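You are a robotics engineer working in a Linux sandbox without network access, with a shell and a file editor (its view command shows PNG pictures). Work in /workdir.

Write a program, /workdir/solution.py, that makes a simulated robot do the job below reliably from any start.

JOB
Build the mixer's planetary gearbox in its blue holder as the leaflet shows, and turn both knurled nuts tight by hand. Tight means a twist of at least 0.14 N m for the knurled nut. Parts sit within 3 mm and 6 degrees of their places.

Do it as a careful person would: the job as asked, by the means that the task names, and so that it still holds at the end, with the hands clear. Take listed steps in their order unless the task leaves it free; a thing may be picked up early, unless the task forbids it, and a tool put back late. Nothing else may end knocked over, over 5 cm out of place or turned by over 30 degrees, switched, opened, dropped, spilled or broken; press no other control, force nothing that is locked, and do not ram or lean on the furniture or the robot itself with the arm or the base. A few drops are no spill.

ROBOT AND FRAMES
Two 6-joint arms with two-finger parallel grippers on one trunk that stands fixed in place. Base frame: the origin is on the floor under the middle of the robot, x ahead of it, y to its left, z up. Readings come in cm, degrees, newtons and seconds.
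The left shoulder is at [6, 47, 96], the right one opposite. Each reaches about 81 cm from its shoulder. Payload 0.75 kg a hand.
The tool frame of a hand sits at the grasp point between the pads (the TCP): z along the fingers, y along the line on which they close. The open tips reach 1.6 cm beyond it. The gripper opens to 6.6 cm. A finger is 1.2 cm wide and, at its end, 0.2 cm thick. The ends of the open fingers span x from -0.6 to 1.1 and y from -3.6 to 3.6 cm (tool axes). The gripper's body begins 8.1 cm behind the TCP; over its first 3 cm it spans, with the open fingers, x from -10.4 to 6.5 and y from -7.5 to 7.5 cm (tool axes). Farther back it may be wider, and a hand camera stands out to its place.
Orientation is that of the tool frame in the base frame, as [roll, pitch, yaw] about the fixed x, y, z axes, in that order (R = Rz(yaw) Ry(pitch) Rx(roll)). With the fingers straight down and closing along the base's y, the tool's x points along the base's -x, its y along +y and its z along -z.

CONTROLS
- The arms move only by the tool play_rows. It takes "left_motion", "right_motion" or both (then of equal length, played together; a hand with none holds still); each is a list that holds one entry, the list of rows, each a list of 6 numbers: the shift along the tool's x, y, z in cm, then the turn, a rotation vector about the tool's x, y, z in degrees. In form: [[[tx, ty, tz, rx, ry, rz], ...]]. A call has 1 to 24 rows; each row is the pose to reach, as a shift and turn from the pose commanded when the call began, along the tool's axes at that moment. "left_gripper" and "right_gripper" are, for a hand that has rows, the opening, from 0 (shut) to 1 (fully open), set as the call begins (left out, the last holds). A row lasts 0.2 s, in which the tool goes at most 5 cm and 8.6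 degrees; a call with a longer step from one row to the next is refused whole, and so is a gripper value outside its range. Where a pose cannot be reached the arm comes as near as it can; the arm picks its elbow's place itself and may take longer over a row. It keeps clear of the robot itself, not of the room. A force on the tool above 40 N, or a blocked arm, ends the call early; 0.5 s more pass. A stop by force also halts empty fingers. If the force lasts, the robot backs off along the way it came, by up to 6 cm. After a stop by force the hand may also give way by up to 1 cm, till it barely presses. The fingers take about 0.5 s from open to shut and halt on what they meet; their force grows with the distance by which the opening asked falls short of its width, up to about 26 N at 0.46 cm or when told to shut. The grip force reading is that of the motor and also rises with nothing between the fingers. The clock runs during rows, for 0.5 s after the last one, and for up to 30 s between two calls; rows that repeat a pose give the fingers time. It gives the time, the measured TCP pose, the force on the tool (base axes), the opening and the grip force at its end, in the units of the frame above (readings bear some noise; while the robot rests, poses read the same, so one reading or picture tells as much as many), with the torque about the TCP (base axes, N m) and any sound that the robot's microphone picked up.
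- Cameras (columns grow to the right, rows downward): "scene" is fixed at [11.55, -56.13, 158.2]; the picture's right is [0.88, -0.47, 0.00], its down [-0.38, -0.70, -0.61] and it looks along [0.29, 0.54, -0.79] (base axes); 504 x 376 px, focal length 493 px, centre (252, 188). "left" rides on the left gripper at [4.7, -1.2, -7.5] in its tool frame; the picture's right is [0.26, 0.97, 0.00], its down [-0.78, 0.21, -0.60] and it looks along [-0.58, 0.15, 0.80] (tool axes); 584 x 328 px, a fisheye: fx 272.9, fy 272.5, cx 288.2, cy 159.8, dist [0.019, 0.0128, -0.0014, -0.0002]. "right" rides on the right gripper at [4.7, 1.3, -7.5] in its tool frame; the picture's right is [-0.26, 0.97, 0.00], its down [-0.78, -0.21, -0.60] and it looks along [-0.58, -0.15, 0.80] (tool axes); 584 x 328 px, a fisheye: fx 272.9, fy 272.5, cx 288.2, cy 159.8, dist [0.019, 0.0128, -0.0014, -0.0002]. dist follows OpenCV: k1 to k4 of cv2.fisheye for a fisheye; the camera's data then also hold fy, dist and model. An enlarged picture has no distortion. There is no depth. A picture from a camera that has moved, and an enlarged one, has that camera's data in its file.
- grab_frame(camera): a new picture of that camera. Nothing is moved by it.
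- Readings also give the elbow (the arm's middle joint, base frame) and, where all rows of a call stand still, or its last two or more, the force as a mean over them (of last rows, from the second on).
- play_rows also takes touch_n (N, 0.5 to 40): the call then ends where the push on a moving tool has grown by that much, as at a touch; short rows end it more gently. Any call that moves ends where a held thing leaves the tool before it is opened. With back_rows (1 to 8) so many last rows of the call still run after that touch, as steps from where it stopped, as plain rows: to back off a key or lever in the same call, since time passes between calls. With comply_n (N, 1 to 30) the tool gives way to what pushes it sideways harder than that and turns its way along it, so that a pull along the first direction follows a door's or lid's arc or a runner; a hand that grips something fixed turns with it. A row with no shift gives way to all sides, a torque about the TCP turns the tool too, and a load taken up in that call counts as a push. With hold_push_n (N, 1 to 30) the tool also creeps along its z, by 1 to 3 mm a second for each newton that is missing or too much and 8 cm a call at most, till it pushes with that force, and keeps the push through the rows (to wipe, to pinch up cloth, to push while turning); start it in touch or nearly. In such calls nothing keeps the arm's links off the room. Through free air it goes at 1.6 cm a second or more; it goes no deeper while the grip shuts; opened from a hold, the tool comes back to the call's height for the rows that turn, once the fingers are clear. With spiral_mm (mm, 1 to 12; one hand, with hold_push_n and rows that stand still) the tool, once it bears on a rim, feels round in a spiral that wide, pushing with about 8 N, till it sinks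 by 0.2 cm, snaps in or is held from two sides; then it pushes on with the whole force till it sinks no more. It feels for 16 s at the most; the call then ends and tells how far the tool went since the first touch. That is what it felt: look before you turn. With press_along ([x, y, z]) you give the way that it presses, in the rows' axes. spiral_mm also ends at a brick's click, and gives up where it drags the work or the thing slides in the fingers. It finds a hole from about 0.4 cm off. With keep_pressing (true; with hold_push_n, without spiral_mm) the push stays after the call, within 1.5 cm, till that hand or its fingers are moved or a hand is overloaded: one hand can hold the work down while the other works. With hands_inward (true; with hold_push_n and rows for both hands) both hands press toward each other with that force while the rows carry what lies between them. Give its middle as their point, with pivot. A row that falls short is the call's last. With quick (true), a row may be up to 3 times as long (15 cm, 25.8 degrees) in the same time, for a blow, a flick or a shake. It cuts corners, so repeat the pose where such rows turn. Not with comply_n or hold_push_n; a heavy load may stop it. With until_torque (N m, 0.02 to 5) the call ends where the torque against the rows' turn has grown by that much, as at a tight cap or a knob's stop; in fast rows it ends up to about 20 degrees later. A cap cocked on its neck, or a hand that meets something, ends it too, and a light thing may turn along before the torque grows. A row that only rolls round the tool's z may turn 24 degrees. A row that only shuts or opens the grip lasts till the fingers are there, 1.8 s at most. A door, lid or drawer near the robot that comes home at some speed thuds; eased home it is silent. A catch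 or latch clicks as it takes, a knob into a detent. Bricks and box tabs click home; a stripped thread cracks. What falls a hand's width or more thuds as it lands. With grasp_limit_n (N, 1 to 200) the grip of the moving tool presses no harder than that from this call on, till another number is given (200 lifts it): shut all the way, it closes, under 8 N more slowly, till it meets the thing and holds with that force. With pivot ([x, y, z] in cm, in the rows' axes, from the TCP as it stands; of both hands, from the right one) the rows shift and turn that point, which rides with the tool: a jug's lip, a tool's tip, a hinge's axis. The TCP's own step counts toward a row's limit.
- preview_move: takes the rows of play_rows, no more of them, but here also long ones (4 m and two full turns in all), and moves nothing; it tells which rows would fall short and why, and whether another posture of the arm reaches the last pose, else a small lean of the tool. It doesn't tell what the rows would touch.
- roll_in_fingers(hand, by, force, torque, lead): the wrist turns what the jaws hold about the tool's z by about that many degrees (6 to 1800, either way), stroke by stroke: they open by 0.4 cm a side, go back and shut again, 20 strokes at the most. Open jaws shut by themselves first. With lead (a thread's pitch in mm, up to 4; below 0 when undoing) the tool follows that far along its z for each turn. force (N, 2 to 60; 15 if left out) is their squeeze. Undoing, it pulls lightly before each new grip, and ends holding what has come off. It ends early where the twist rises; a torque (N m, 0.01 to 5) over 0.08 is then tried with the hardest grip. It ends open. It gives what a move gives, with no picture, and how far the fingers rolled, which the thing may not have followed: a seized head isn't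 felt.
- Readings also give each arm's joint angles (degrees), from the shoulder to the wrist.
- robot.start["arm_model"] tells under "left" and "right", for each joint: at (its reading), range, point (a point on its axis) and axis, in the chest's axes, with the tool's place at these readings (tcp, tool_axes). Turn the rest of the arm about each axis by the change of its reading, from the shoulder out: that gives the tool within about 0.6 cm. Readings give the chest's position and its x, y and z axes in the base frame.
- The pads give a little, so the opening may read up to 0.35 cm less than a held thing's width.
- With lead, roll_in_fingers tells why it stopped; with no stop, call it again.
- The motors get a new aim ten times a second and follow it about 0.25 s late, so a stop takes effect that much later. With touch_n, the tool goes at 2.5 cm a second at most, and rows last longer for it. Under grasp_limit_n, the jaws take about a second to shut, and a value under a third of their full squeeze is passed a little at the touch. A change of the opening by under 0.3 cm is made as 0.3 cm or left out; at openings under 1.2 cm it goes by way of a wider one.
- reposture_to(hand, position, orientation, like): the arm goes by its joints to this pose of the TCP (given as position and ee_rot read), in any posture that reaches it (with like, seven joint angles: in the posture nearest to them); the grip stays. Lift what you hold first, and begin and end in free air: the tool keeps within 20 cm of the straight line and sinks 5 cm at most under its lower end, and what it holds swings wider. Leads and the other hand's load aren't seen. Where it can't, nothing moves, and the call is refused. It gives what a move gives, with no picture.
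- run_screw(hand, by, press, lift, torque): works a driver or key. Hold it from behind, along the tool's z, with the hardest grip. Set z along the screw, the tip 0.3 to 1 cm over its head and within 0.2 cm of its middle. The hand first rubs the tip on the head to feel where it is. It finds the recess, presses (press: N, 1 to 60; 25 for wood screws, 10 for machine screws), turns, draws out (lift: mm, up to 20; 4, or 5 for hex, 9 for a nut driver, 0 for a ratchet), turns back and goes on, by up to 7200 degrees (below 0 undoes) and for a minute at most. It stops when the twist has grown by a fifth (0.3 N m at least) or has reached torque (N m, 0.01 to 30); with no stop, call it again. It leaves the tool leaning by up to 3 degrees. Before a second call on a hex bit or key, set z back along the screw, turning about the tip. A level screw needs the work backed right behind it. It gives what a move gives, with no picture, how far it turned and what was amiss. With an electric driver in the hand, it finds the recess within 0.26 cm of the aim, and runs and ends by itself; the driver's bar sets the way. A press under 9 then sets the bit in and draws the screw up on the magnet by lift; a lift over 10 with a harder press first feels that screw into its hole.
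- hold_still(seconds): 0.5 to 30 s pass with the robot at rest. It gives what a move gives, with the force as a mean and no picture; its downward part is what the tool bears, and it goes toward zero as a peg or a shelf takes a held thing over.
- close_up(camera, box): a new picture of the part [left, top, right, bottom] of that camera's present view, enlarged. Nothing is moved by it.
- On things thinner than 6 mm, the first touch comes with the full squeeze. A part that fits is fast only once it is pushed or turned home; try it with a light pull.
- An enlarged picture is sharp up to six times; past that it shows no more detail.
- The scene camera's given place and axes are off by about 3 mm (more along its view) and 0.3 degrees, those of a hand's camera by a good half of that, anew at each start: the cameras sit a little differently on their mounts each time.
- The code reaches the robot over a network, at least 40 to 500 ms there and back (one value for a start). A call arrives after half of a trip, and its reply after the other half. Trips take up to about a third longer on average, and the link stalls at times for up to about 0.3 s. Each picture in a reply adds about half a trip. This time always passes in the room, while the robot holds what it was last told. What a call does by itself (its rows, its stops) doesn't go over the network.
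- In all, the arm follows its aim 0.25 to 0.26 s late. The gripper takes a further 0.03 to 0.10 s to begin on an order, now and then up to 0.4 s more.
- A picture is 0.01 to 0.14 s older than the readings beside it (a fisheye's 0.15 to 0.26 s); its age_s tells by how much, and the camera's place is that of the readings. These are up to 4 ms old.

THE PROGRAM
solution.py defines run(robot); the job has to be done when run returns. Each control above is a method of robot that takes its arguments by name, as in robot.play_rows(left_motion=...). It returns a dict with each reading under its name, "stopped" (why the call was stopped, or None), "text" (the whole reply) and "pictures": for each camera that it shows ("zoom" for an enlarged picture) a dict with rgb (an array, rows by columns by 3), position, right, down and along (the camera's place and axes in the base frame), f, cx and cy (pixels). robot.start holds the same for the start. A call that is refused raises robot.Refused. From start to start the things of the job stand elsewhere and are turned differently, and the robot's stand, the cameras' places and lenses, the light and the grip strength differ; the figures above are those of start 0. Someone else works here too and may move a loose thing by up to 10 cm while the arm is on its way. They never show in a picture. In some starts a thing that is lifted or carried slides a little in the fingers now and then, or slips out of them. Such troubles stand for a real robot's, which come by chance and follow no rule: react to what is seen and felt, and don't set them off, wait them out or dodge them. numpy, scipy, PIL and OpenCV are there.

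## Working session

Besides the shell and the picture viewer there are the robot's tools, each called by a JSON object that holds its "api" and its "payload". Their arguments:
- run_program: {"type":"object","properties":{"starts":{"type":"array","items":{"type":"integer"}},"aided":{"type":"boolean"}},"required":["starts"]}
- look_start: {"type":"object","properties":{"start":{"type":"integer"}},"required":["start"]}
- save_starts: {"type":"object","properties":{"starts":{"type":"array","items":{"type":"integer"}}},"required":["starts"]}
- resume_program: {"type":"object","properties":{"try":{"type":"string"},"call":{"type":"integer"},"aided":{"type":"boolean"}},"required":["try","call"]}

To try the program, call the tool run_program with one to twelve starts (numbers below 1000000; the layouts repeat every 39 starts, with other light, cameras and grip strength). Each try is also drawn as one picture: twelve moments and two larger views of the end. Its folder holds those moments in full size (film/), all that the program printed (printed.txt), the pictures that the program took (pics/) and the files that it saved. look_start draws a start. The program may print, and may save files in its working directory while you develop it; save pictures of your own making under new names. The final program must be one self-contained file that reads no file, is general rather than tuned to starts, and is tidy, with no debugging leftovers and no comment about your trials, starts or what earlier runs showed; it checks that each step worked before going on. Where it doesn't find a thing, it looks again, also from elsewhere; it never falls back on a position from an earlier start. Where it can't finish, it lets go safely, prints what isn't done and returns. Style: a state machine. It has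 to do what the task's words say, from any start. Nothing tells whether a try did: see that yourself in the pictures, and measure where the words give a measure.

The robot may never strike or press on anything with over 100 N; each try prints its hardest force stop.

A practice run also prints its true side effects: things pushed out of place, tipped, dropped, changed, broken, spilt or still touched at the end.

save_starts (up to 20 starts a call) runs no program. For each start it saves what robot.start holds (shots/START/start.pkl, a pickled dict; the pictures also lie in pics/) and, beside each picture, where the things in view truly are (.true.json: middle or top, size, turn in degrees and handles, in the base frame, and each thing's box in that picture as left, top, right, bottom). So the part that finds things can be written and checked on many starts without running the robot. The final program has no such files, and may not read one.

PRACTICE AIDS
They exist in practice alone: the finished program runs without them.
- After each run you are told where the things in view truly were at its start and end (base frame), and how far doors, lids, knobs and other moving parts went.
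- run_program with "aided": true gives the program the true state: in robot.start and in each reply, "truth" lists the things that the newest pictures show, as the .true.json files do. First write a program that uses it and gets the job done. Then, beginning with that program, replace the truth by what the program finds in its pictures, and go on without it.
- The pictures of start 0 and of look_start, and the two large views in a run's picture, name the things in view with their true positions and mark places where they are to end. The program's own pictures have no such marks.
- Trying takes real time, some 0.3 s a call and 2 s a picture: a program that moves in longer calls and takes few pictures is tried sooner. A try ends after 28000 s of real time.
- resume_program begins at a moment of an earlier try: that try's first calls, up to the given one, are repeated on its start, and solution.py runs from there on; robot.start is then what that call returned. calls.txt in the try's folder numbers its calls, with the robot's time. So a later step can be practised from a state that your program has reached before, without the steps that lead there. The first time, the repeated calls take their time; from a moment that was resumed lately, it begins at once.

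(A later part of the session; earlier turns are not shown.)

```bash
cd /workdir; cat src/f_world.py
```

```text
# ----------------------------------------------------------------------------------------------
# What is known of the bench, and how the gripper gets at things on it.
# ----------------------------------------------------------------------------------------------

TRAVEL = BENCH + 13.5
DOWN = np.diag([-1.0, 1, -1])
WORK_AREA = ((-24, 24), (-43, 40))  # ahead of and to the left of the holder
CELL = 0.4


def leaflet_corners(foot, right, left):
    return [(foot + x, y, BENCH + z) for y in (right, left) for x, z in ((0, 0), (15, 27), (25, 0))]


@dataclass(eq=False)
class Thing:
    kind: Kind
    frame: np.ndarray
    fitted: bool = False

    @property
    def body(self):
        return self.kind.shape, self.frame

    @property
    def middle(self):
        return carry(self.frame, UP * self.kind.height / 2)

    def clashes(self, other):
        """Whether the two cannot both be there."""
        apart = length((self.middle - other.middle)[:2])
        if self.kind is other.kind:
            return apart < max(1.7, 0.7 * self.kind.width)
        return apart < 1.2 and abs(self.kind.height - other.kind.height) < 2 and BLOCK not in (self.kind, other.kind)


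class World:
    def __init__(self, holder):
        self.holder = holder
        self.things = []
        ahead, across = (np.arange(*ends, CELL) for ends in WORK_AREA)
        self.cells = np.stack(np.broadcast_arrays(ahead[:, None], across, 0), -1) + holder[:3, 3]
        self.green = np.zeros(self.cells.shape[:2], bool)
        self.bench = self.green.copy()
        self.raise_walls()

    def note_bench(self, view):
        """Take in where a view shows the bare bench."""
        green = view.sample(view.project(self.cells), view.colours["green"].astype(np.float32)) > 0.9
        green[green] = view.sees(self.cells[green])
        self.green |= ndimage.binary_opening(green)
        if self.green.any():
            rim = cv2.convexHull(np.argwhere(self.green)[:, ::-1].astype(np.int32))
            self.bench = cv2.fillConvexPoly(self.green.astype(np.uint8), rim, 1) > 0
        self.raise_walls()

    def raise_walls(self):
        """Leaflets stand in a row behind the holder, except where the bench was seen to go on."""
        xs, ys = self.cells[:, 0, 0], self.cells[0, :, 1]
        ends = np.where(self.green, xs[:, None], 0).max(0)[np.abs(ys - self.holder[1, 3]) < 14]
        foot = self.holder[0, 3] + np.clip(np.percentile(ends, 70) - self.holder[0, 3], 8.5, 11)
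        gaps = self.green[(xs > foot + 2.5) & (xs < foot + 11)].sum(0) > 1
        edges = np.r_[-150, ys, 150]
        self.leaflets, self.foot = Shape(), foot
        for run, in ndimage.find_objects(ndimage.label(~np.r_[False, gaps, False])[0]):
            right, left = edges[run][[0, -1]]
            if left - right > 9:
                self.leaflets.hull(leaflet_corners(foot, right, left))
        self.walls = Shape().box((0, 150), (-150, 150), (0, BENCH)).box((-40, 18), (-70, 70), (0, 89))
        for side in ((-150, ys[0]), (ys[-1], 150)):
            self.walls.box((xs[0], 150), side, (0, BENCH + 7))
        self.walls.hulls += self.leaflets.hulls

    def on_bench(self, places):
        cells = np.round((places[..., :2] - self.cells[0, 0, :2]) / CELL).astype(int) + 1
        rows, columns = np.moveaxis(np.clip(cells, 0, np.array(self.bench.shape) + 1), -1, 0)
        return np.pad(self.bench, 1)[rows, columns]

    def gearbox(self):
        return [(HOLDER, self.holder)] + [thing.body for thing in self.things if thing.fitted]

    def bodies(self, but=None):
        return [(HOLDER, self.holder)] + [thing.body for thing in self.things if thing is not but]

    def enter(self, thing):
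        """Note a loose thing, in the place of whatever was believed to lie there."""
        self.things = [other for other in self.things if other.fitted or not thing.clashes(other)] + [thing]

    def support(self, kind, place):
        """What a part that stands over this place rests on, if not the bench, and at what height."""
        for thing in self.things:
            x, y, _ = carry(inverse(thing.frame), place)
            if thing.kind is BLOCK and abs(x) < 2.3 and abs(y) < 9.6:
                return thing, BENCH + (2.0 if kind is BLACK_CARRIER else BLOCK.height)
            if (thing.kind.reversible and not thing.fitted and kind.height > 2.5 and kind is not BLOCK
                    and math.hypot(x, y) < thing.kind.width / 2 + 0.1):
                return thing, thing.frame[2, 3] + thing.kind.height
        x, y, _ = carry(inverse(self.holder), place)
        return None, BENCH + 0.6 * (abs(x) < 4.3 and abs(y) < 5.6)

    def obstacles(self, place, but=None):
        """Points on everything that stands round a place."""
        points = np.vstack([carry(frame, shape.skin) for shape, frame in self.bodies(but)])
        away = length(points[:, :2] - place[:2])
        return points[(away < 22) & (points[:, 2] > place[2] - 2.5)]

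    def clearance(self, tool, opening, points):
        """The gripper's room, less an allowance that grows with the distance from its tips."""
        hand = fingers(round(opening, 1))
        corners = np.vstack(hand.corners + PALM.corners)
        reach = length(corners - PINCH)
        corners = carry(tool, corners)
        room = (self.walls.distance(corners) - 0.07 * reach)[reach > opening / 2 + 2].min()
        local = carry(inverse(tool), points[points[:, 2] > corners[:, 2].min() - 0.03])
        allowance = 0.04 * np.maximum(1.6 - local[:, 2], 0)
        for shape, near in ((hand, (np.abs(local[:, 0]) < 4.2) & (local[:, 2] < 2.6)),
                            (PALM, local[:, 2] < -5.5)):
            near &= np.abs(local[:, 1]) < 8.5
            room = (shape.distance(local[near]) - allowance[near]).min(initial=room)
        return room


def grasp(kind, lean, yaw):
    """The tool's pose in the frame of a part that it holds. The fingers lean about the line on
    which they close: with the camera below them for a positive lean, else with it above."""
    rotation = about_z(yaw) @ about_y(-lean) @ DOWN
    to_corner = np.clip(lean / 75, -0.2, 0.2)
    height = kind.grip + 0.5 * math.cos(lean * RAD) + (0.5 - abs(to_corner)) * abs(math.sin(lean * RAD))
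    return pose(UP * height - rotation @ (PINCH + (to_corner, 0, 0)), rotation)


def squared(grip, kind):
    """Where the shutting pads bring a part that stands so in the tool's frame."""
    pinch = carry(grip, UP * (kind.grip + 0.3))
    tilt = np.cross(grip[:3, 2], grip[:3, 2] * (1, 0, 1)) / RAD
    return nudge(np.r_[0, -pinch[1], 0, tilt], pinch) @ grip


def stances(world, arm, kind, frame, opening, rise, but):
    """The cost of each lean and yaw at which the arm can hold a part that stands so."""
    points = world.obstacles(carry(frame, UP * kind.grip), but)
    own = carry(frame, kind.shape.skin)
    own = own[length(kind.shape.skin[:, :2]) > kind.width / 2 + 0.15] if kind.eared else own[:0]
    points = np.vstack([points, own])
    costs = {}
    for lean, yaw in itertools.product(range(-50, 51, 5), range(0, 360, 10)):
        tool = frame @ grasp(kind, lean, yaw)
        strain = max(arm.strain(tool), arm.strain(shifted(tool, UP * rise)))
        if strain < 1:
            room = min(world.clearance(tool, width, points)
                       for width in {opening, kind.width if kind.eared else opening})
            if room > 0.03:
                costs[lean, yaw] = 2 * strain ** 2 + 12 * max(0, 0.6 - room) ** 2
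    return costs


@dataclass
class Plan:
    arm: Arm
    thing: Thing
    goal: np.ndarray
    lean: float
    pick_yaw: float
    place_yaw: float
    cost: float
    step: object = None  # None if the part is only set aside


def plan_transfer(world, arms, thing, goal, rise, held=None):
    """The easiest way for one arm to take a part, unless it holds it, and bring it to the goal."""
    kind, plans = thing.kind, []
    for arm in arms:
        if held:
            picks = {(held.lean, held.pick_yaw): 0}
        else:
            picks = stances(world, arm, kind, thing.frame, open_for(kind), 5, thing)
        places = stances(world, arm, kind, goal, kind.width + 0.5, rise, thing) if picks else {}
        for (lean, pick_yaw), (same, place_yaw) in itertools.product(picks, places):
            if lean == same and not (kind.eared and (pick_yaw - place_yaw) % 180):
                sight = ((lean + 26 - kind.slant) / 40) ** 2 + (lean / 32) ** 2
                plans.append(Plan(arm, thing, goal, lean, pick_yaw, place_yaw,
                                  picks[lean, pick_yaw] + places[lean, place_yaw] + sight))
    return min(plans, key=lambda plan: plan.cost, default=None)


def plan_aside(world, arms, thing, held=None):
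    """A way to bring a part to a roomy place on the bench."""
    free = world.bench.copy()
    free[world.cells[..., 0] > world.foot - 6] = False
    for shape, frame in world.bodies(thing):
        cells = np.round((carry(frame, shape.skin)[:, :2] - world.cells[0, 0, :2]) / CELL).astype(int)
        free[tuple(np.clip(cells, 0, np.array(free.shape) - 1).T)] = False
    room = ndimage.distance_transform_edt(np.pad(free, 1))[1:-1, 1:-1] * CELL - thing.kind.size / 2
    away = length((world.cells - world.holder[:3, 3])[..., :2])
    merit = np.where((room > 1.5) & (away > 12), np.minimum(room, 5) - away / 15, -np.inf)
    for _ in range(5):
        if merit.max() > -np.inf:
            place = world.cells[np.unravel_index(merit.argmax(), merit.shape)]
            goal = pose([*place[:2], BENCH], yaw=yaw_of(world.holder))
            if plan := plan_transfer(world, arms, thing, goal, 5, held):
                return plan
            merit[length(world.cells - place) < 7] = -np.inf
    return None


def open_for(kind):
    return min(kind.width + 1.6, FULL_OPENING)


def lifted(arm, angles, level):
    """Raise the arm at its shoulder till the whole gripper is above a level."""
    angles = angles.copy()
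    for _ in range(3):
        points = carry(arm.tool_at(angles), HAND_CORNERS)
        lowest = points[points[:, 2].argmin()]
        angles[SHOULDER] -= max(0, level - lowest[2]) / length((lowest - arm.chain.shoulder)[:2]) / RAD
    return angles


def drawn_back(arm, angles, foot):
    """Draw the arm back till the whole gripper is before the row of leaflets."""
    tool = arm.tool_at(angles)
    x, _, z = carry(tool, HAND_CORNERS).T
    depth = (x - foot - (z - BENCH) * 15 / 27)[z < BENCH + 31].max(initial=-9) + 4
    back = arm.angles_for(shifted(tool, (-depth, 0, 0))) if depth > 0 else None
    return angles if back is None else back


def travel(arm, target, foot, hang=0.0, **options):
    """Go over everything on the bench, and before the leaflets, to a pose."""
    start, end = arm.angles, arm.angles_for(target)
    if end is None:
        raise Trouble("out of reach")
    count = int(np.abs(end - start).max() / 5) + 2
    over = [lifted(arm, angles, TRAVEL + hang) for angles in np.linspace(start, end, count)]
    path = [start, over[0], *(drawn_back(arm, angles, foot) for angles in over), over[-1], end]
    arm.glide([angles for pair in itertools.pairwise(path) for angles in np.linspace(*pair, 4)[1:]], **options)


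def viewpoint(arm, point, lean, yaw, distance):
    """The tool's pose from which its camera sees a point just ahead of the fingertips."""
    rotation = about_z(yaw) @ about_y(-lean) @ DOWN
    eye = arm.mount[:3, 3]
    return pose(point - rotation @ (eye + unit(np.array([1.0, 0, 1.6]) - eye) * distance), rotation)


def bearing(arm, point):
    way = point - arm.chain.shoulder
    return math.atan2(way[1], way[0]) / RAD


def find_viewpoint(world, arm, point, distance, lean, turned):
    """The viewpoint nearest to the wished lean and turn from the arm's own line, or None."""
    choices = sorted(itertools.product(range(-50, 51, 5), range(-90, 91, 10)),
                     key=lambda choice: math.hypot(choice[0] - lean, (choice[1] - turned) / 2))
    points = world.obstacles(point)
    for lean, turned in choices:
        tool = viewpoint(arm, point, lean, bearing(arm, point) + turned + 180 * (lean < 0), distance)
        if arm.strain(tool) < 0.7 and world.clearance(tool, FULL_OPENING, points) > 2.5:
            return tool
    return None
```

```bash
cd /workdir; cat src/g_see.py src/g_sort.py
```

```text
# ----------------------------------------------------------------------------------------------
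# Finding the holder, and learning from it how the arms and cameras lie off their readings.
# ----------------------------------------------------------------------------------------------


class SceneCamera:
    def __init__(self, robot):
        self.robot = robot
        self.lens = View(robot.start["pictures"]["scene"])

    def look_wide(self):
        return View(self.robot.grab_frame(camera="scene")["pictures"]["scene"])

    def look(self, point, radius):
        box = self.lens.box_round(point, radius)
        return View(self.robot.close_up(camera="scene", box=box)["pictures"]["zoom"])


def blobs(mask, least):
    count, labels, stats, middles = cv2.connectedComponentsWithStats(mask.astype(np.uint8))
    return [(labels == k, middles[k]) for k in range(1, count) if stats[k, 4] >= least]


def holder_guesses(view):
    """Places on the bench where something blue of about the holder's size lies."""
    guesses = []
    for mask, middle in blobs(view.colours["blue"], 40):
        place = view.on_level(middle, BENCH + 1.5)
        if 15 < mask.sum() / view.scale(place) ** 2 < 200 and abs(place[1]) < 30 and place[0] < 66:
            guesses.append(pose([*place[:2], BENCH]))
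    return guesses


def fit_holder(view, frame, spread, search):
    first = fit([view], [(HOLDER, frame)], frame[:3, 3], spread, search=search, reach=0.6, grain=0.12)
    frame = first.motion @ frame
    second = fit([view], [(HOLDER, frame)], frame[:3, 3], spread, reach=0.25)
    second.motion = second.motion @ first.motion
    return second


def solve_offsets(arms, sights, seen):
    """Joint offsets of the arms, and the holder's pose, from sights of it: each the arm, its
    angles and the holder's pose in its camera's frame."""
    def holder_of(values):
        return pose(seen[:3, 3] + values[:3], yaw=yaw_of(seen) + values[3])

    def misses(values):
        offsets = dict(zip(arms, values[4:].reshape(-1, 6)))
        found = [values[:4] / (0.5, 0.5, 0.05, 0.4), values[4:] / 3]
        for arm, angles, holder in sights:
            believed = arm.chain.forward(angles + offsets[arm]) @ arm.mount @ holder
            found.append(gap(believed, holder_of(values)) / np.repeat([0.2, 0.4], 3))
        return np.concatenate(found)

    values = least_squares(misses, np.zeros(4 + 6 * len(arms)), loss="soft_l1").x
    for arm, offsets in zip(arms, values[4:].reshape(-1, 6)):
        arm.offsets = offsets
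    return holder_of(values)


def follow_carrier(world, view, carrier, held):
    """A carrier turns freely in the gearbox: find how far it has turned, with the planets on it."""
    riders = [thing for thing in world.things if thing.fitted and thing.kind.period == 20
              and 0 < thing.frame[2, 3] - carrier.frame[2, 3] < carrier.kind.height]
    group, pivot = [carrier, *riders], carrier.frame[:3, 3]
    others = held + [(*thing.body, 0.02) for thing in world.things if thing.fitted and thing not in group]
    spread = spread_of([0.03, 0.03, 0.002], [0.01, 0.01, 3])

    def tried(angle):
        start = nudge(np.r_[0, 0, 0, 0, 0, angle], pivot)
        found = fit([view], [(thing.kind.shape, start @ thing.frame) for thing in group], pivot, spread, others, reach=0.12)
        return found.match - 0.04 * (angle != 0), found.motion @ start

    match, motion = max(map(tried, np.arange(-40, 41, 8)), key=lambda entry: entry[0])
    note("carrier", match, gap(motion @ carrier.frame, carrier.frame))
    for thing in group:
        thing.frame = motion @ thing.frame


def fit_part(view, kind, frame, spread, others=(), search=0.0):
    """A part's best match and pose near a frame. Its teeth and its close-lying rims are easily
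    taken one for another, so the fit starts from several turns and distances."""
    def refined(start, search, reach):
        pivot = carry(start, UP * kind.height / 2)
        found = fit([view], [(kind.shape, start)], pivot, spread, others, search, reach, 0.05)
        return found.match, found.motion @ start

    turns = np.arange(3) * kind.period / 3 if 0 < kind.period <= 30 else [0]
    tries = [refined(frame @ pose(yaw=angle), search, 0.2) for angle in turns]
    frame = max(tries, key=lambda entry: entry[0])[1]
    for share in (-0.025, 0, 0.025):
        tries.append(refined(shifted(frame, share * (view.eye - carry(frame, UP * kind.height))), 0, 0.06))
    return max(tries[-3:], key=lambda entry: entry[0])
# ----------------------------------------------------------------------------------------------
# Telling what lies on the bench.
# ----------------------------------------------------------------------------------------------


def unexplained(world, view, known, grow, thinnest):
    """Patches of the view's grid, largest first, that show neither the bench nor a known thing."""
    pixels, places = view.grid
    shows = {name: mask[pixels[..., 1], pixels[..., 0]] for name, mask in view.colours.items()}
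    mask = ~shows["green"] & ~shows["blue"] & world.on_bench(places)
    mask[mask] = view.sees(places[mask], [(world.leaflets, np.eye(4), 0.3),
                                          *((shape, frame, 0.2) for shape, frame, _ in view.blockers)])
    for thing in known:
        if thing.kind is BLOCK:
            mask &= ~(view.covered_by(*thing.body, 0.7) & shows["bronze"])
        else:
            mask &= ~view.covered_by(*thing.body, grow)
    area = (view.scale(view.on_level(view.size / 2, BENCH)) / pixels[0, 1, 0]) ** 2
    width = 2 * int(thinnest * area ** 0.5 / 2) + 1
    mask = cv2.morphologyEx(mask.astype(np.uint8), cv2.MORPH_OPEN, np.ones((width, width)))
    return sorted((patch for patch, _ in blobs(mask, 0.3 * area)), key=np.sum, reverse=True)


def moved_by(view, frame, kind, shift):
    """The frame slid along the bench till it appears shifted by so many pixels."""
    middle = carry(frame, UP * kind.height / 2)
    return shifted(frame, view.on_level(view.project(middle) + shift, middle[2]) - middle)


def rested(world, view, kind, frame):
    """The upright pose that looks the same in the view and rests on what lies under it."""
    middle = carry(frame, UP * kind.height / 2)
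    for level in BENCH + np.array([2.72, 2.0, 1.2, 0.9, 0.7, 0.6, 0]):
        place = view.on_level(view.project(middle), level + kind.height / 2)
        if world.support(kind, place)[1] > level - 0.05:
            break
    return pose([*place[:2], level], yaw=yaw_of(frame))


def search_for(world, view, kind, place, reach, others):
    """Where near a place the kind's edges lie best on the view's, and how well."""
    def best_of(frames, reach):
        tries = [(*view.best_shift([(kind.shape, frame)], reach, others), frame) for frame in frames]
        shift, score, frame = max(tries, key=lambda entry: entry[1])
        return score, rested(world, view, kind, moved_by(view, frame, kind, shift))

    turns = np.arange(3) * kind.period / 3 if kind.period else [0]
    score, frame = best_of([pose([*place[:2], BENCH], yaw=angle) for angle in turns], reach)
    if kind.period > 30:
        turns = np.arange(0, kind.period, 5 if kind.eared else 10)
    return best_of([frame @ pose(yaw=angle) for angle in turns], 0.25 if kind.period > 30 else 0.6)


def standing_spread(kind, shift, rise):
    return spread_of([shift, shift, rise], [0.4, 0.4, 4 if kind.period else 0.01])


def weigh(view, kind, frame, others):
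    """Fit a part near a frame. Returns the length of edge that speaks for it, its match and pose."""
    match, frame = fit_part(view, kind, frame, standing_spread(kind, 0.3, 0.3), others)
    if (match < 0.5 or view.sees(carry(frame, kind.shape.skin)).mean() < 0.75
            or view.colour_of(kind.shape, frame, others) != kind.colour):
        return 0.0, match, frame
    edges = len(view.edges([(kind.shape, frame)], others)[0]) * kind.shape.spacing
    return (match - 0.45) * math.sqrt(edges), match, frame


def identify(world, view, patch, others):
    """The part that best explains a patch of the view, or None."""
    pixels = view.grid[0][patch]
    span = 2 * cv2.minEnclosingCircle(view.grid[1][patch][:, :2].astype(np.float32))[1]
    tries = []
    for kind in PARTS:
        shown = view.colours[kind.colour][pixels[:, 1], pixels[:, 0]] if kind.colour != "steel" else [1]
        if span > 0.7 * kind.width and np.mean(shown) > 0.03:
            place = view.on_level(pixels.mean(0), BENCH + min(kind.grip + 0.5, kind.height))
            score, frame = search_for(world, view, kind, place, min(4, abs(span - kind.width) / 2 + 1), others)
            if score > 0.2:
                tries.append((*weigh(view, kind, frame, others), kind, score))
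    evidence, _, frame, kind, _ = max(tries, key=lambda entry: entry[0], default=(0, 0, 0, 0, 0))
    note("  ident", "%.1f" % span, *("%s:%.2f/%.2f/%.2f" % (t[3].name, t[4], t[1], t[0]) for t in sorted(tries, key=lambda t: -t[0])[:3]))
    return Thing(kind, frame) if evidence else None


def find_block(world, view):
    pixels, places = view.grid
    wood = view.colours["bronze"] & world.on_bench(places)
    wood[wood] = view.sees(places[wood], [(world.leaflets, np.eye(4), 0.3)])
    for patch, _ in blobs(ndimage.binary_opening(wood, iterations=3), 1500):
        top = view.on_level(pixels[patch], BENCH + BLOCK.height)[:, :2].astype(np.float32)
        middle, (first, second), angle = cv2.minAreaRect(top)
        frame = pose([*middle, BENCH], yaw=angle + 90 * (first > second))
        found = fit([view], [(BLOCK.shape, frame)], frame[:3, 3], spread_of([3, 3, 0.01], [0.01, 0.01, 3]),
                    search=6, reach=0.8, grain=0.15)
        note("block", found.match, found.count, max(first, second))
        if max(first, second) > 6 and found.match > 0.5 and found.count > 110:
            world.enter(Thing(BLOCK, found.motion @ frame))


def vanished(view, thing):
    """Whether a view shows bare bench where a loose thing was."""
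    covered = view.covered_by(*thing.body)
    return view.sees(thing.middle[None])[0] and covered.any() and view.colours["green"][covered].mean() > 0.9


def take_stock(world, view):
    """Bring the world's loose things up to date with an enlarged view. Returns those seen in it."""
    known = [thing for thing in world.things if thing.fitted or thing.kind is BLOCK]
    seen, failed = [], np.zeros(view.grid[1].shape[:2], bool)
    for _ in range(10):
        patches = [patch for patch in unexplained(world, view, known + seen, 0.12, 0.2) if not failed[patch].all()]
        if not patches:
            break
        others = [(*body, 0.05) for body in world.gearbox()] + [
            (thing.kind.shape, shifted(thing.frame, 1.5 * unit(view.eye - thing.middle)), 0.12)
            for thing in seen if thing.kind.height > 2.5]
        thing = identify(world, view, patches[0], others)
        if thing is None or any(length(thing.middle - other.middle) < 1 for other in seen):
            failed |= patches[0]
        else:
            seen.append(thing)
            world.enter(Thing(thing.kind, rested(world, view, thing.kind, thing.frame)))
    for thing in seen:
        world.enter(Thing(thing.kind, rested(world, view, thing.kind, thing.frame)))
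    return seen
```

```bash
cd /workdir; cat src/h_job.py
```

```text
# ----------------------------------------------------------------------------------------------
# The job.
# ----------------------------------------------------------------------------------------------


@dataclass
class Step:
    kind: Kind
    host: int | None  # the step whose part carries this one
    place: tuple  # in the host's frame
    entry: float  # the height over its seat at which it first meets the gearbox
    release: float  # the height at which the fingers have to let go


STEPS = [
    Step(HOUSING, None, (0, 0, 2.4), 1.2, 0),
    Step(LARGE_BEARING, 0, (0, 0, 1.7), 0.9, 0.5),
    Step(OUTPUT_CARRIER, 0, (0, 0, -1.6), 4.2, 0.3),
    *(Step(STEEL_PLANET, 2, (*at, 4.85), 1.15, 0.7) for at in pin_places(4)),
    Step(TALL_RING, 0, (0, 0, 2.6), 4.9, 0),
    Step(BLACK_CARRIER, 2, (0, 0, 4.9), 1.15, 0.2),
    *(Step(BRONZE_PLANET, 8, (*at, 1.77), 0.83, 0.3) for at in pin_places(3)),
    Step(SHORT_RING, 0, (0, 0, 4.6), 2.9, 0),
    Step(PINION, 8, (0, 0, 1.77), 0.9, 0),
    Step(COVER, 0, (0, 0, 6.0), 2.85, 0),
    Step(SMALL_BEARING, 14, (0, 0, 0.88), 1.95, 0.55),
    *(Step(NUT, 0, (*at, 6.7), 0.8, 0.6) for at in STUDS),
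]
STATIONS = [(5, -15), (9, -30), (-10, -30), (-11, -11), (-11, 9), (4, 8), (9, 29), (-9, 27)]


class State(enum.Enum):
    FIND_HOLDER, CALIBRATE, SURVEY, CHOOSE, SEARCH, PICK, INSERT, SET_DOWN, CHECK, RECOVER, \
        GIVE_UP, FINISH, END = range(13)


class Job:
    def __init__(self, robot):
        self.robot = robot
        self.arms = [Arm(robot, name) for name in ("left", "right")]
        self.scene = SceneCamera(robot)
        self.world = None
        self.arm = None  # the one at work; the other is parked
        self.plan = None
        self.grip = None  # the held part's pose in the tool's frame
        self.built = []
        self.setbacks = 0
        self.last_seen = None  # where a part went missing
        self.state = State.FIND_HOLDER

    def run(self):
        while self.state is not State.END:
            try:
                self.state = getattr(self, self.state.name.lower())()
            except (Trouble, self.robot.Refused) as trouble:
                print(f"{self.state.name.lower()}: {trouble}")
                self.setbacks += 1
                if self.state in (State.GIVE_UP, State.FINISH):
                    self.state = State.END
                else:
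                    self.state = State.RECOVER if self.setbacks < 6 and self.world else State.GIVE_UP

    @property
    def step(self):
        return STEPS[len(self.built)]

    def seat(self, step):
        base = self.world.holder if step.host is None else self.built[step.host].frame
        return pose(carry(base, step.place), yaw=yaw_of(base))

    def lacking(self):
        needed = collections.Counter(step.kind for step in STEPS)
        return needed - collections.Counter(thing.kind for thing in self.world.things)

    # Moving about ------------------------------------------------------------------------------

    def go(self, arm, target, hang=0.0, **options):
        if self.arm not in (None, arm):
            self.park(self.arm)
        self.arm = arm
        travel(arm, target, self.world.foot, hang, **options)

    def park(self, arm):
        arm.correction = np.eye(4)
        travel(arm, pose(arm.chain.shoulder + (24, 0, 8), DOWN), self.world.foot if self.world else 99)

    # Getting to know the bench -----------------------------------------------------------------

    def seek_holder(self, camera):
        for guess in holder_guesses(camera.look_wide()):
            view = camera.look(guess[:3, 3] + 2 * UP, 9)
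            found = fit_holder(view, guess, spread_of([3, 3, 0.01], [0.01, 0.01, 2]), 5)
            if found.match > 0.55:
                return pose([*(found.motion @ guess)[:2, 3], BENCH], yaw=yaw_of(found.motion))
        return None

    def find_holder(self):
        holder = self.seek_holder(self.scene)
        for arm in self.arms:
            self.park(arm)
            if holder is None:
                holder = self.seek_holder(self.scene)
        if holder is None:
            raise Trouble("the blue holder is not to be seen")
        self.world = World(holder)
        return State.CALIBRATE

    def calibrate(self):
        world, seen, sights = self.world, self.world.holder, []
        for arm in self.arms:
            glimpses = []
            stands = [(28, 25, 0), (22, 30, 35), (22, 30, -35), (22, 5, 0), (21, -20, 30), (19, -35, 20), (19, -30, -25)]
            for distance, lean, turned in stands:
                target = find_viewpoint(world, arm, world.holder[:3, 3] + 2 * UP, distance, lean, turned)
                if target is None:
                    continue
                self.go(arm, target)
                known = any(arm is sight[0] for sight in sights)
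                view = arm.look(world.holder[:3, 3] + 2 * UP, 9 if known else 14)
                found = fit_holder(view, world.holder, spread_of(1, 2) if known else spread_of(2, 4), 2.5 if known else 6)
                if found.match > 0.55:
                    sights.append((arm, arm.angles, inverse(view.frame) @ found.motion @ world.holder))
                    world.holder = solve_offsets(self.arms, sights, seen)
                if distance == 28 or lean == -35:
                    glimpses.append(self.find_fingers(arm))
            found = fit(glimpses, [(fingers(FULL_OPENING), np.eye(4))], np.zeros(3), spread_of(0.2, 0.01), reach=0.35)
            note("fingers", found.match, found.motion[:3, 3], len(sights))
            arm.mount = inverse(found.motion) @ arm.mount
            world.holder = solve_offsets(self.arms, sights, seen)
            note(arm.offsets, world.holder[:3, 3], yaw_of(world.holder))
        self.world = World(world.holder)
        return State.SURVEY

    def find_fingers(self, arm):
        view = arm.look(carry(arm.tool, [0.3, 0, 1]), 4.5)
        view.blockers, view.frame = [], arm.mount
        return view

    def look_round(self, point, fresh, lean=-20, turned=0):
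        """Look at the bench round a point, and closely at whatever is not among the fresh things."""
        world = self.world
        arm = self.arms[int(point[1] < world.holder[1, 3] / 2)]
        arm.correction = np.eye(4)
        target = find_viewpoint(world, arm, point, 30, lean, turned)
        if target is None:
            return
        self.go(arm, target, **{arm.name + "_gripper": 1.0})
        wide = arm.look_wide()
        world.note_bench(wide)
        world.things = [thing for thing in world.things if thing.fitted or not vanished(wide, thing)]
        find_block(world, wide)
        tried = length(wide.grid[1] - point) > 13
        for _ in range(16):
            known = [thing for thing in world.things if thing.fitted or thing.kind is BLOCK] + fresh
            patches = [patch for patch in unexplained(world, wide, known, 0.7, 0.6) if tried[patch].mean() < 0.6]
            if not patches:
                break
            places = wide.on_level(wide.grid[0][patches[0]], BENCH + 1)
            middle = (places.min(0) + places.max(0)) / 2
            radius = np.clip(length(places - middle).max() + 2, 5, 9)
            fresh += take_stock(world, arm.look(middle, radius))
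            tried |= patches[0] | (length(wide.grid[1] - middle) < 3)

    def survey(self):
        fresh = []
        for ahead, left in STATIONS:
            self.look_round(self.world.holder[:3, 3] + (ahead, left, 0), fresh)
        return State.SEARCH if self.lacking() else State.CHOOSE

    def search(self):
        """Look again for what is lacking: first where it was last, then everywhere from other sides."""
        points = [self.world.holder[:3, 3] + (ahead, left, 0) for ahead, left in [(0, 0), *STATIONS]]
        if self.last_seen is not None:
            points = sorted([self.last_seen, *points], key=lambda point: length(point - self.last_seen))
        for lean, turned in ((-20, 0), (0, 35), (-30, -35)):
            fresh = []
            for point in points:
                if not self.lacking():
                    return State.CHOOSE
                self.look_round(point, fresh, lean, turned)
        if self.step.kind in self.lacking():
            raise Trouble(f"the {self.step.kind.name} is not to be found")
        return State.CHOOSE

    # Choosing what to move ---------------------------------------------------------------------

    def choose(self):
        world = self.world
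        if len(self.built) == len(STEPS):
            return State.FINISH
        step = self.step
        loose = [thing for thing in world.things if not thing.fitted and thing.kind is not BLOCK]
        wanted = [thing for thing in loose if thing.kind is step.kind]
        if not wanted:
            return State.SEARCH
        for thing in loose:
            below = world.support(thing.kind, thing.frame[:3, 3])[0]
            by_holder = length((thing.middle - world.holder[:3, 3])[:2]) < 8 and thing.kind.height > 2.5
            if below in wanted or (by_holder and thing not in wanted):
                self.plan = plan_aside(world, self.arms, thing)
                if self.plan:
                    return State.PICK
        goal = shifted(self.seat(step), UP * step.release)
        plans = [plan_transfer(world, self.arms, thing, goal, step.entry + 3) for thing in wanted]
        self.plan = min(filter(None, plans), key=lambda plan: plan.cost, default=None)
        if self.plan is None:
            raise Trouble(f"there is no way to bring the {step.kind.name} to its place")
        self.plan.step = step
        return State.PICK

    # Taking a part -----------------------------------------------------------------------------

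    def locate(self, search):
        """Look at the loose part; correct where it lies and how the arm stands to the bench."""
        arm, thing, kind = self.arm, self.plan.thing, self.plan.thing.kind
        view = arm.look(thing.middle, kind.size * 0.6 + search + 0.6)
        others = [(*body, 0.05) for body in self.world.bodies(thing)]
        match, frame = fit_part(view, kind, thing.frame, standing_spread(kind, search, 0.4), others, search)
        note("locate", kind.name, match, gap(frame, thing.frame), view.colour_of(kind.shape, frame, others))
        if match < 0.45 or view.colour_of(kind.shape, frame, others) != kind.colour:
            raise Trouble(f"the {kind.name} is not where it was")
        thing.frame = pose([*frame[:2, 3], thing.frame[2, 3]], yaw=yaw_of(frame))
        arm.correct(frame @ inverse(thing.frame), view)

    def pick(self):
        plan = self.plan
        arm, thing, kind = plan.arm, plan.thing, plan.thing.kind
        note("==", kind.name, arm.name, plan.lean, plan.pick_yaw, plan.place_yaw, plan.cost)
        yaw = yaw_of(thing.frame) + plan.pick_yaw

        def target(height=0.0):
            turned = plan.pick_yaw if kind.eared else yaw - yaw_of(thing.frame)
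            return shifted(thing.frame @ grasp(kind, plan.lean, turned), UP * height)

        above = kind.height - kind.grip + 2.5
        back = -heading(yaw) * above * max(0, math.tan(plan.lean * RAD) - 0.2)
        arm.correction = np.eye(4)
        self.go(arm, shifted(target(above), back), **{arm.name + "_gripper": 1.0})
        self.locate(1.7)
        arm.grip(open_for(kind))
        near = min(1.2, above - 2)
        arm.glide(arm.line(arm.tool, target(above - 1.7)) + arm.line(target(above - 1.7), target(near)), 0.5)
        self.locate(0.4)
        arm.settle(target(0.5), within=0.12)
        arm.settle(target(0.06), within=0.1, under=0.1)
        arm.grip(0, 12)
        arm.grip(0)
        note("opening", arm.opening, arm.miss(target(), PINCH))
        if abs(arm.opening + 0.1 - kind.width) > 0.3:
            raise Trouble(f"the fingers did not shut on the {kind.name}")
        self.grip = squared(inverse(arm.tool) @ thing.frame, kind)
        start = arm.tool
        arm.slide(shifted(start, UP * 1.2), 0.15)
        arm.slide(shifted(start, UP * 5), 0.5)
        self.check_grip(arm.look(carry(arm.tool @ self.grip, UP * kind.height / 2), kind.size * 0.55 + 0.6))
        return State.INSERT if plan.step else State.SET_DOWN

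    def check_grip(self, view):
        """Follow the part in the fingers: by a little, or by more if it has clearly slid."""
        arm, thing, kind = self.arm, self.plan.thing, self.plan.thing.kind
        held, pinch, spin = arm.tool @ self.grip, carry(arm.tool, PINCH), 1 if kind.period else 0.01
        firm = fit([view], [(kind.shape, held)], pinch, spread_of([0.1, 0.1, 0.03], [0.2, 0.2, 3 * spin]), reach=0.15)
        slid = fit([view], [(kind.shape, held)], pinch, spread_of(0.3, [4, 4, 6 * spin]), search=0.7)
        found = slid if slid.match > firm.match + 0.08 else firm
        note("grip", firm.match, gap(firm.motion @ held, held), *(("SLID", slid.match, gap(slid.motion @ held, held)) if found is slid else ()))
        if found.match < 0.4:
            raise Trouble(f"the {kind.name} is not in the fingers")
        thing.frame = found.motion @ held
        self.grip = inverse(arm.tool) @ thing.frame

    # Putting it in -----------------------------------------------------------------------------

    def sight_gearbox(self, point, search=0.0):
        """Look at the gearbox; correct how the arm stands to it, and how far its carrier has turned."""
        arm, world = self.arm, self.world
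        view = arm.look(point, 5.5)
        held = [] if self.grip is None else [(self.plan.thing.kind.shape, arm.tool @ self.grip, 0.08)]
        found = fit([view], world.gearbox(), point, spread_of(0.4, 0.7), held, search, 0.25)
        arm.correct(found.motion, view)
        note("gearbox", found.match, found.count, gap(found.motion @ pose(point), pose(point)))
        held = [(shape, arm.tool @ self.grip, grow) for shape, _, grow in held]
        for first, last in ((2, 8), (8, 14)):
            if first < len(self.built) <= last:
                follow_carrier(world, view, self.built[first], held)
        return view

    def lower(self, target, step):
        """Feed the held part down. Where it is held up, feel round under a light push."""
        arm, foot = self.arm, self.grip[:3, 3]
        free, touches, held_at, trace = [arm.force[2]], 0, np.inf, []
        for _ in range(80):
            miss = arm.miss(target(step.release), foot)
            height, aside = step.release - miss[2], length(miss[:2])
            push = arm.force[2] - np.median(free)
            trace.append("%.2f/%.2f/%.0f" % (height - step.entry, aside, push))
            if height < held_at - 0.25:
                touches, held_at = 0, height
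            nearly = -miss[2] < min(0.25, (step.entry - step.release) / 3)
            if miss[2] > -0.06 or touches > (2 if nearly else 26):
                break
            if push > 2.5 and height < step.entry + 0.3:
                touches += 1
                miss[:2] += heading(55.0 * touches)[:2] * min(0.2, 0.02 + 0.012 * touches) * (touches > 3)
                miss[2] = np.clip((push - 5) / 25, -0.08, 0.15)
            elif height > step.entry - 0.15:
                miss[2] = -np.clip(height - step.entry - 0.1, 0.2 if aside < 0.08 else 0.02, 0.3)
            else:
                miss[2] = max(miss[2] - 0.05, -0.4)
                miss[:2] *= max(0, 1 - 0.05 / aside)
            if height > step.entry + 0.15:
                free.append(arm.force[2])
            arm.approach(miss, foot)
        note("down", *trace, "left", height - step.release)
        if push > 2.5:
            arm.relax()

    def carrying_to(self, goal, height):
        """The tool's pose that holds the part so high over its goal."""
        plan, kind = self.plan, self.plan.thing.kind
        turned = yaw_of(grasp(kind, plan.lean, plan.place_yaw) @ self.grip)
        turned = 180 * round(turned / 180) if kind.eared else turned + yaw_of(plan.goal) - yaw_of(goal)
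        return shifted(goal, UP * height) @ pose(yaw=turned) @ inverse(self.grip)

    def insert(self):
        arm, step, kind = self.arm, self.step, self.step.kind
        entry = step.entry

        def target(height):
            return self.carrying_to(self.seat(step), height)

        def watch(search=0.0):
            self.check_grip(self.sight_gearbox(self.seat(step)[:3, 3] + UP * entry, search))
            miss = arm.miss(target(0), self.grip[:3, 3])
            note("seen", miss, "over entry", -miss[2] - entry)
            return -miss[2], length(miss[:2])

        arm.correction = np.eye(4)
        self.go(arm, target(max(entry + 1.5, BENCH + 10.5 - self.seat(step)[2, 3] - kind.grip)), kind.grip + 0.5)
        height, _ = watch(1.0)
        if height > entry + 1.7:
            arm.glide(arm.line(arm.tool, target(height)) + arm.line(target(height), target(entry + 1.2)), 0.4)
        for tries_left in (3, 2, 1, 0):
            arm.settle(target(entry + 0.6), self.grip[:3, 3], 0.12)
            watch()
            self.lower(target, step)
            height, aside = watch()
            show_truth(kind)
            if height < step.release + (0.3 if aside < 0.07 else 0.15) or height < entry - 2:
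                break
            if tries_left < 2 and height < entry - 0.35:
                break
            arm.slide(target(entry + 0.9), 0.2)
            if not tries_left:
                raise Trouble(f"the {kind.name} does not go in")
        self.let_go(target(0) @ self.grip)
        return State.CHECK

    def let_go(self, resting):
        """Open as far as there is room, and rise."""
        arm, thing, kind = self.arm, self.plan.thing, self.plan.thing.kind
        points = self.world.obstacles(resting[:3, 3] + UP * kind.grip, thing)
        widths = [width for width in np.linspace(open_for(kind), kind.width + 0.5, 4)
                  if self.world.clearance(shifted(arm.tool, UP * 0.2), width, points) > 0.1]
        start = arm.tool
        thing.frame, self.grip = resting, None
        arm.grip(max(widths, default=kind.width + 0.5))
        arm.slide(shifted(start, UP * 1.2), 0.15)
        arm.slide(shifted(start, UP * max(3, resting[2, 3] + kind.height + 3 - start[2, 3], BENCH + 12 - start[2, 3])), 0.4)
        arm.grip(FULL_OPENING)

    def check(self):
        world, thing, kind = self.world, self.plan.thing, self.plan.thing.kind
        goal, thing.fitted = thing.frame, True
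        self.built.append(thing)
        view = self.sight_gearbox(goal[:3, 3])
        others = [(*body, 0.02) for body in world.bodies(thing)]
        match, frame = fit_part(view, kind, thing.frame, standing_spread(kind, 0.1, 0.3), others)
        note("placed", match, gap(frame, thing.frame))
        near = thing.frame[:2, 3] + np.clip(frame[:2, 3] - thing.frame[:2, 3], -0.06, 0.06) / 2
        thing.frame = pose([*near, goal[2, 3]], yaw=yaw_of(frame))
        self.setbacks = 0
        return State.CHOOSE

    def set_down(self):
        arm, plan, kind = self.arm, self.plan, self.plan.thing.kind
        arm.correction = np.eye(4)
        self.go(arm, self.carrying_to(plan.goal, 3), kind.grip + 0.5)
        self.check_grip(arm.look(carry(arm.tool @ self.grip, UP * kind.height / 2), kind.size * 0.55 + 0.6))
        arm.slide(self.carrying_to(plan.goal, 1.5), 0.4)
        arm.settle(self.carrying_to(plan.goal, 1.2), self.grip[:3, 3], 0.3)
        free, trace = [arm.force[2]], []
        for _ in range(30):
            miss = arm.miss(self.carrying_to(plan.goal, -1), self.grip[:3, 3])
            trace.append("%.2f/%.0f" % (-1 - miss[2], arm.force[2]))
            if miss[2] > 0 or arm.force[2] > np.median(free[:4]) + 4:
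                break
            free.append(arm.force[2])
            arm.approach(np.r_[0, 0, -0.2, miss[3:]], self.grip[:3, 3])
        note("set down", *trace)
        arm.relax()
        resting = arm.tool @ self.grip
        self.let_go(pose([*resting[:2, 3], BENCH], yaw=yaw_of(resting)))
        self.locate(0.8)
        return State.CHOOSE

    # When things go wrong ----------------------------------------------------------------------

    def recover(self):
        arm, plan = self.arm, self.plan
        if plan is None:
            return State.SEARCH
        kind = plan.thing.kind
        arm.send([arm.aim])
        if self.grip is not None and abs(arm.opening + 0.1 - kind.width) < 0.4:
            arm.slide(shifted(arm.tool, UP * 5), 0.2)
            self.plan = plan_aside(self.world, [arm], plan.thing, plan)
            if self.plan:
                return State.SET_DOWN
            self.plan = plan
            return State.GIVE_UP
        self.grip, self.plan = None, None
        if not plan.thing.fitted:
            self.world.things = [thing for thing in self.world.things if thing is not plan.thing]
        self.last_seen = np.r_[arm.tool[:2, 3], BENCH]
        if arm.asked == 0:
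            arm.grip(arm.opening + 0.8)
        arm.slide(shifted(arm.tool, UP * 5), 0.3)
        return State.SEARCH

    def give_up(self):
        print("Not done:", ", ".join(step.kind.name for step in STEPS[len(self.built):]))
        return State.FINISH

    def finish(self):
        if self.arm:
            self.park(self.arm)
        return State.END


def run(robot):
    Job(robot).run()
```

```bash
cd /workdir; cat dev/harness.py dev/t1.py dev/lib.py; ls runs | tail -20; ls runs/026_start1 | head -30
```

```text
# ---- development harness ----
import pickle, time, os, traceback
np.set_printoptions(precision=2, suppress=True, linewidth=220)
class DBG: n=0; views=[]; log=[]; robot=None; t0=time.time(); truth={}; last=None
_print=print; _out=open('notes.txt','w')
def print(*a,**k): _print(*a,**k,file=_out,flush=True)
def note(*a):
    print('%d:'%DBG.n, *[('%.2f'%x if isinstance(x,(float,np.floating)) else x) for x in a])
class Proxy:
    def __init__(s,r): s._r=r; s.start=r.start; s.Refused=r.Refused; s._truth(r.start)
    def _truth(s,r):
        if r.get('truth'): DBG.last=r['truth']
    def __getattr__(s,name):
        f=getattr(s._r,name)
        def call(**k):
            DBG.n+=1; r=f(**k); s._truth(r)
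            ex=[l for l in r['text'].split('\n') if not l.startswith(('left_','right_','chest','time_s','truth')) and 'joints allow' not in l and 'cx and cy' not in l and 'stops so far' not in l]
            if ex and name not in('close_up','grab_frame'): print('%d: !!'%DBG.n,name,ex)
            DBG.log.append(dict(n=DBG.n,name=name,args=k,r={a:b for a,b in r.items() if a not in('pictures','text')}))
            return r
        return call
_init=View.__init__
def _vinit(s,picture,frame=None):
    _init(s,picture,frame); s.n=DBG.n; s.marks=[]; s.meta={k:v for k,v in picture.items() if k!='rgb'}
    flush_views(); DBG.views.append(s)
View.__init__=_vinit
def flush_views(keep=3):
    while len(DBG.views)>keep:
        v=DBG.views.pop(0)
        if not v.marks: continue
        im=cv2.resize((255*(v.rgb/255.)**.8).astype(np.uint8),None,fx=1.5,fy=1.5,interpolation=cv2.INTER_CUBIC)
        for k,px in enumerate(v.marks[-4:]):
            for u in (px+.5)*1.5-.5: cv2.circle(im,tuple(np.round(u*16).astype(int).tolist()),13,[(255,0,0),(0,255,255),(255,0,255),(255,255,0)][k],-1,cv2.LINE_AA,4)
        cv2.imwrite('dbg_%04d.jpg'%v.n,im[...,::-1])
_fit=fit
def fit(views,bodies,pivot,spread,others=(),*a,**k):
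    r=_fit(views,bodies,pivot,spread,others,*a,**k)
    for v in views:
        key=tuple(id(b[0]) for b in bodies); px=v.edges([(s,r.motion@f) for s,f in bodies],others)[1]
        if getattr(v,'key',None)==key:
            if r.match>=v.best: v.marks[-1]=px; v.best=r.match
        else: v.marks.append(px); v.key=key; v.best=r.match
        DBG.log.append(dict(fit=v.n,meta=v.meta,frame=v.frame,bodies=[(shape_name(s),f) for s,f in bodies],others=[(shape_name(s),f,g) for s,f,g in [*others,*v.blockers]],motion=r.motion,match=r.match))
    return r
KINDS_BY={'gearbox housing':HOUSING,'large ball bearing':LARGE_BEARING,'output carrier':OUTPUT_CARRIER,'steel planet gear':STEEL_PLANET,'tall black ring gear':TALL_RING,'black planet carrier':BLACK_CARRIER,'bronze planet gear':BRONZE_PLANET,'short bronze ring gear':SHORT_RING,'motor pinion':PINION,'gearbox end cover':COVER,'small ball bearing':SMALL_BEARING,'knurled nut':NUT}
def shape_name(s):
    for n,k in globals().items():
        if k is s or (isinstance(k,Kind) and k.shape is s): return n
    return round(2*abs(s.corners[0][0][1]),1) if len(s.corners)==6 else None
def true_thing(x):
    k=KINDS_BY[x['name']]; return Thing(k,pose([*x['centre'][:2],x['foot_top_z'][0]],yaw=x['yaw']+90*k.eared))
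def show_truth(kind):
    for x in DBG.last or []:
        if KINDS_BY.get(x['name']) is kind: print('   truth',x['centre'],x['foot_top_z'],'yaw',x['yaw'],'tilt',x['tilt'])
def dump(job):
    flush_views(0); pickle.dump(DBG.log,open('log.pkl','wb')); _print('real %.0f s, cpu %.0f s, calls %d'%(time.time()-DBG.t0,time.process_time(),DBG.n))
_drive=Arm.drive
def _d(s,path,**k):
    q0=s.angles.copy(); l0=s.lead; pl=s.play.copy()
    try: return _drive(s,path,**k)
    finally: DBG.log.append(dict(drive=DBG.n,arm=s.name,q0=q0,lead0=l0,aim=np.array(path[-1]),q=s.angles.copy(),lead=s.lead,lag=s.lag.copy(),play=pl,force=s.force,n=len(path)))
Arm.drive=_d
class _P(pickle.Pickler):
    def persistent_id(s,o):
        if isinstance(o,Proxy): return ('robot',)
        if isinstance(o,(Kind,enum.Enum)) or (isinstance(o,Shape) and o is HOLDER) or (isinstance(o,type) and o.__module__==__name__):
            if isinstance(o,enum.Enum): return ('e',type(o).__name__,o.name)
            for n,k in globals().items():
                if k is o: return ('g',n)
        if isinstance(o,View): return ('view',getattr(o,'role','scene'),o.meta)
class _U(pickle.Unpickler):
    def persistent_load(s,p):
        if p[0]=='robot': return DBG.robot
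        if p[0]=='g': return globals()[p[1]]
        if p[0]=='e': return globals()[p[1]][p[2]]
        return View({**p[2],'rgb':np.zeros((328,584,3) if p[2].get('model')=='fisheye' else (376,504,3),np.uint8)})
def checkpoint(job):
    with open('state_%04d.pkl'%DBG.n,'wb') as f: _P(f).dump((DBG.n,job))
def restore():
    import io,base64
    DBG.n,job=_U(io.BytesIO(base64.b64decode(RESUME))).load(); return job
RESUME=None
UPTO=16
def judge(job):
    thing=job.built[-1]; step=STEPS[len(job.built)-1]
    xs=[x for x in DBG.last or [] if KINDS_BY.get(x['name']) is thing.kind]
    x=min(xs,key=lambda x:length(np.array(x['centre'])-thing.middle),default=None)
    if x is None: print('   no truth'); return True
    ok=x['tilt']<4 and abs(x['foot_top_z'][0]-job.seat(step)[2,3])<.35
    print('   TRUTH',x['centre'],x['foot_top_z'],'tilt',x['tilt'],'seat z %.2f'%job.seat(step)[2,3],'' if ok else 'BAD')
    return ok
class Stop(Exception): pass
_choose=Job.choose
def _c(job):
    if getattr(job,'judged',None)!=len(job.built):
        job.judged=len(job.built); checkpoint(job)
        if not job.built: note('STOCK',[(t.kind.name,t.frame[:3,3].round(1).tolist()) for t in job.world.things if t.frame[2,3]>74.01 or t.kind is NUT],len(job.world.things))
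        elif not judge(job): raise Stop
    if len(job.built)>=UPTO: raise Stop
    return _choose(job)
Job.choose=_c
def run(robot):
    DBG.robot=robot=Proxy(robot); job=restore() if RESUME else Job(robot)
    try: job.run()
    except Stop: pass
    except Exception: traceback.print_exc()
    finally: _print('built',len(job.built)); dump(job)
import sys,glob,pickle,json,os; sys.path.insert(0,'/workdir'); sys.path.insert(0,'/workdir/dev')
from off import *
for _f in sorted(glob.glob('/workdir/src/*.py')): exec(compile(open(_f).read(),_f,'exec'))
def draw(view,bodies,others=(),z=1.0,col=(255,0,0),im=None,gamma=.8):
    if im is None:
        im=cv2.resize((255*(view.rgb/255.)**gamma).astype(np.uint8),None,fx=z,fy=z,interpolation=cv2.INTER_CUBIC)
    _,px,_=view.edges(bodies,others)
    for u in (px+.5)*z-.5: cv2.circle(im,tuple(np.round(u*16).astype(int)),12,col,-1,cv2.LINE_AA,4)
    return im
def shapefit(build,par,free,obs,prior,rounds=4,verbose=True):
    """obs: list of [view, frame]; fits the free parameters of build(par) and each frame"""
    par=dict(par)
    for it in range(rounds):
        sh=build(par); n=len(free); A=np.eye(n)*4; b=np.zeros(n); ms=[]
        sp=sh.spacing
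        for o in obs:
            v,T=o
            f=fit([v],[(sh,T)],T[:3,3],prior,reach=.15 if it<2 else .08); o[1]=T=f.motion@T; ms.append(f.match)
            eye=carry(inverse(T),v.eye); L,_=sh.edges(eye); pts,px,nr=v.edges([(sh,T)])
            if len(pts)<10: continue
            from scipy.spatial import cKDTree
            idx=cKDTree(carry(T,L)).query(pts)[1]
            Jp=np.zeros((len(pts),n))
            for k,name in enumerate(free):
                for e in (1e-4,-1e-4):
                    L2,_=build({**par,name:par[name]+e}).edges(eye)
                    if len(L2)==len(L): Jp[:,k]=((v.project(carry(T,L2[idx]))-px)*nr).sum(1)/e; break
            Jc=np.einsum('nk,nkj->nj',nr,pixel_rates(v,pts,T[:3,3]))
            w=int(max(3,(.1 if it<rounds-3 else .04)*v.scale(T[:3,3])))
            pl,cl=v.steps_across(px,nr,w); lk=cl*np.exp(-.5*(pl/(w/2.5))**2); lk/=lk.sum(1,keepdims=True)+.2
            W=lk.sum(1); r=(lk*pl).sum(1)
            C=(Jc.T*W)@Jc+np.linalg.inv(prior)*4; B=(Jp.T*W)@Jc
            A+=(Jp.T*W)@Jp-B@np.linalg.solve(C,B.T); b+=Jp.T@r-B@np.linalg.solve(C,Jc.T@r)
        dp=np.linalg.solve(A,b)
        for k,name in enumerate(free): par[name]+=dp[k]
    if verbose: print(' '.join(f'{k}={par[k]:.3f}' for k in free),'match %.2f'%np.mean(ms))
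    return par
def loadpic(d,n):
    calls=[int(l.split()[0]) for l in open(d+'/calls.txt') if 'close_up' in l or 'grab_frame' in l]
    fs=sorted([f for f in glob.glob(f'{d}/pics/*.png') if not os.path.basename(f).startswith('000')],key=lambda f:int(os.path.basename(f).split('_')[0]))
    f=fs[calls.index(n)-len(calls)]; c=json.load(open(f[:-4]+'.json')); c={k:(np.array(v) if isinstance(v,list) else v) for k,v in c.items()}
    c['rgb']=cv2.imread(f)[...,::-1].copy(); return c
def logged_views(d,name,least=.5):
    """last fit of each picture whose only body is this kind: [view, frame]"""
    out={}
    for l in loadlog(d):
        if 'fit' in l and [b[0] for b in l['bodies']]==[name] and l['match']>least: out[l['fit']]=l
    obs=[]
    for n,l in out.items():
        v=View(loadpic(d,n),l['frame']); v.n=n
        g=lambda s:fingers(s) if isinstance(s,float) else (globals()[s].shape if isinstance(globals()[s],Kind) else globals()[s])
        v.blockers=[(g(s),f,gr) for s,f,gr in l['others'] if s is not None]
        obs.append([v,l['motion']@l['bodies'][0][1]])
    return obs
def radial(v,T,z,r0,r1,at=(0,0),least=4,a=np.arange(0,360,4.)):
    r=np.arange(r0,r1,.008)
    P=carry(T,(heading(a)[:,None]*r[None,:,None]+[*at,z]).reshape(-1,3)); px=v.project(P).reshape(len(a),len(r),2)
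    S=v.sample(px); g=length(np.diff(S,axis=1)); ok=v.sees(P).reshape(len(a),len(r))[:,1:]
    g=(g*ok).sum(0)/(ok.sum(0)+1e-9); rr=r[1:]-.004
    pk=[i for i in range(1,len(g)-1) if g[i]>g[i-1] and g[i]>=g[i+1] and g[i]>least]
    return ' '.join('%.3f(%d)'%(rr[i]+.004*(g[i-1]-g[i+1])/(g[i-1]-2*g[i]+g[i+1]),g[i]) for i in pk)
def survey_data(d):
    H,S=pickle.load(open(d+'/S.pkl','rb'))
    for s in S:
        v=s['view']=View(loadpic(d,s['n']),s['frame'])
        if s['tool'] is not None: v.blockers.append((fingers(6.6),s['tool'],.06))
    return H,S
_h=open('/workdir/dev/harness.py').read(); exec(_h[_h.index('KINDS_BY='):_h.index('def show_truth')])
def zooms(runs):
    out=[]
    for d in runs:
        H,S=survey_data(d); 
        allt={(x['name'],tuple(x['centre'])):x for s in S for x in s['truth'] if x['name'] in KINDS_BY}
        for s in S:
            if s['tag']!='zoom': continue
            v=s['view']; x=min(allt.values(),key=lambda x:length(v.project(np.array(x['centre']))-v.size/2))
            out.append((d,H,v,x,list(allt.values())))
    return out
023_start7
024_start1
024_start16
024_start2
025_start0
025_start14
025_start15
025_start19
025_start3
025_start5
025_start7
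025_start8
026_start0
026_start1
026_start14
026_start2
026_start3
026_start5
026_start7
026_start8
calls.txt
dbg_0002.jpg
dbg_0006.jpg
dbg_0009.jpg
dbg_0011.jpg
dbg_0013.jpg
dbg_0016.jpg
dbg_0018.jpg
dbg_0019.jpg
dbg_0023.jpg
dbg_0027.jpg
dbg_0030.jpg
dbg_0032.jpg
dbg_0034.jpg
dbg_0037.jpg
dbg_0039.jpg
dbg_0040.jpg
dbg_0044.jpg
dbg_0046.jpg
dbg_0047.jpg
dbg_0048.jpg
dbg_0049.jpg
dbg_0051.jpg
dbg_0052.jpg
dbg_0053.jpg
dbg_0054.jpg
dbg_0058.jpg
dbg_0059.jpg
dbg_0060.jpg
dbg_0062.jpg
```

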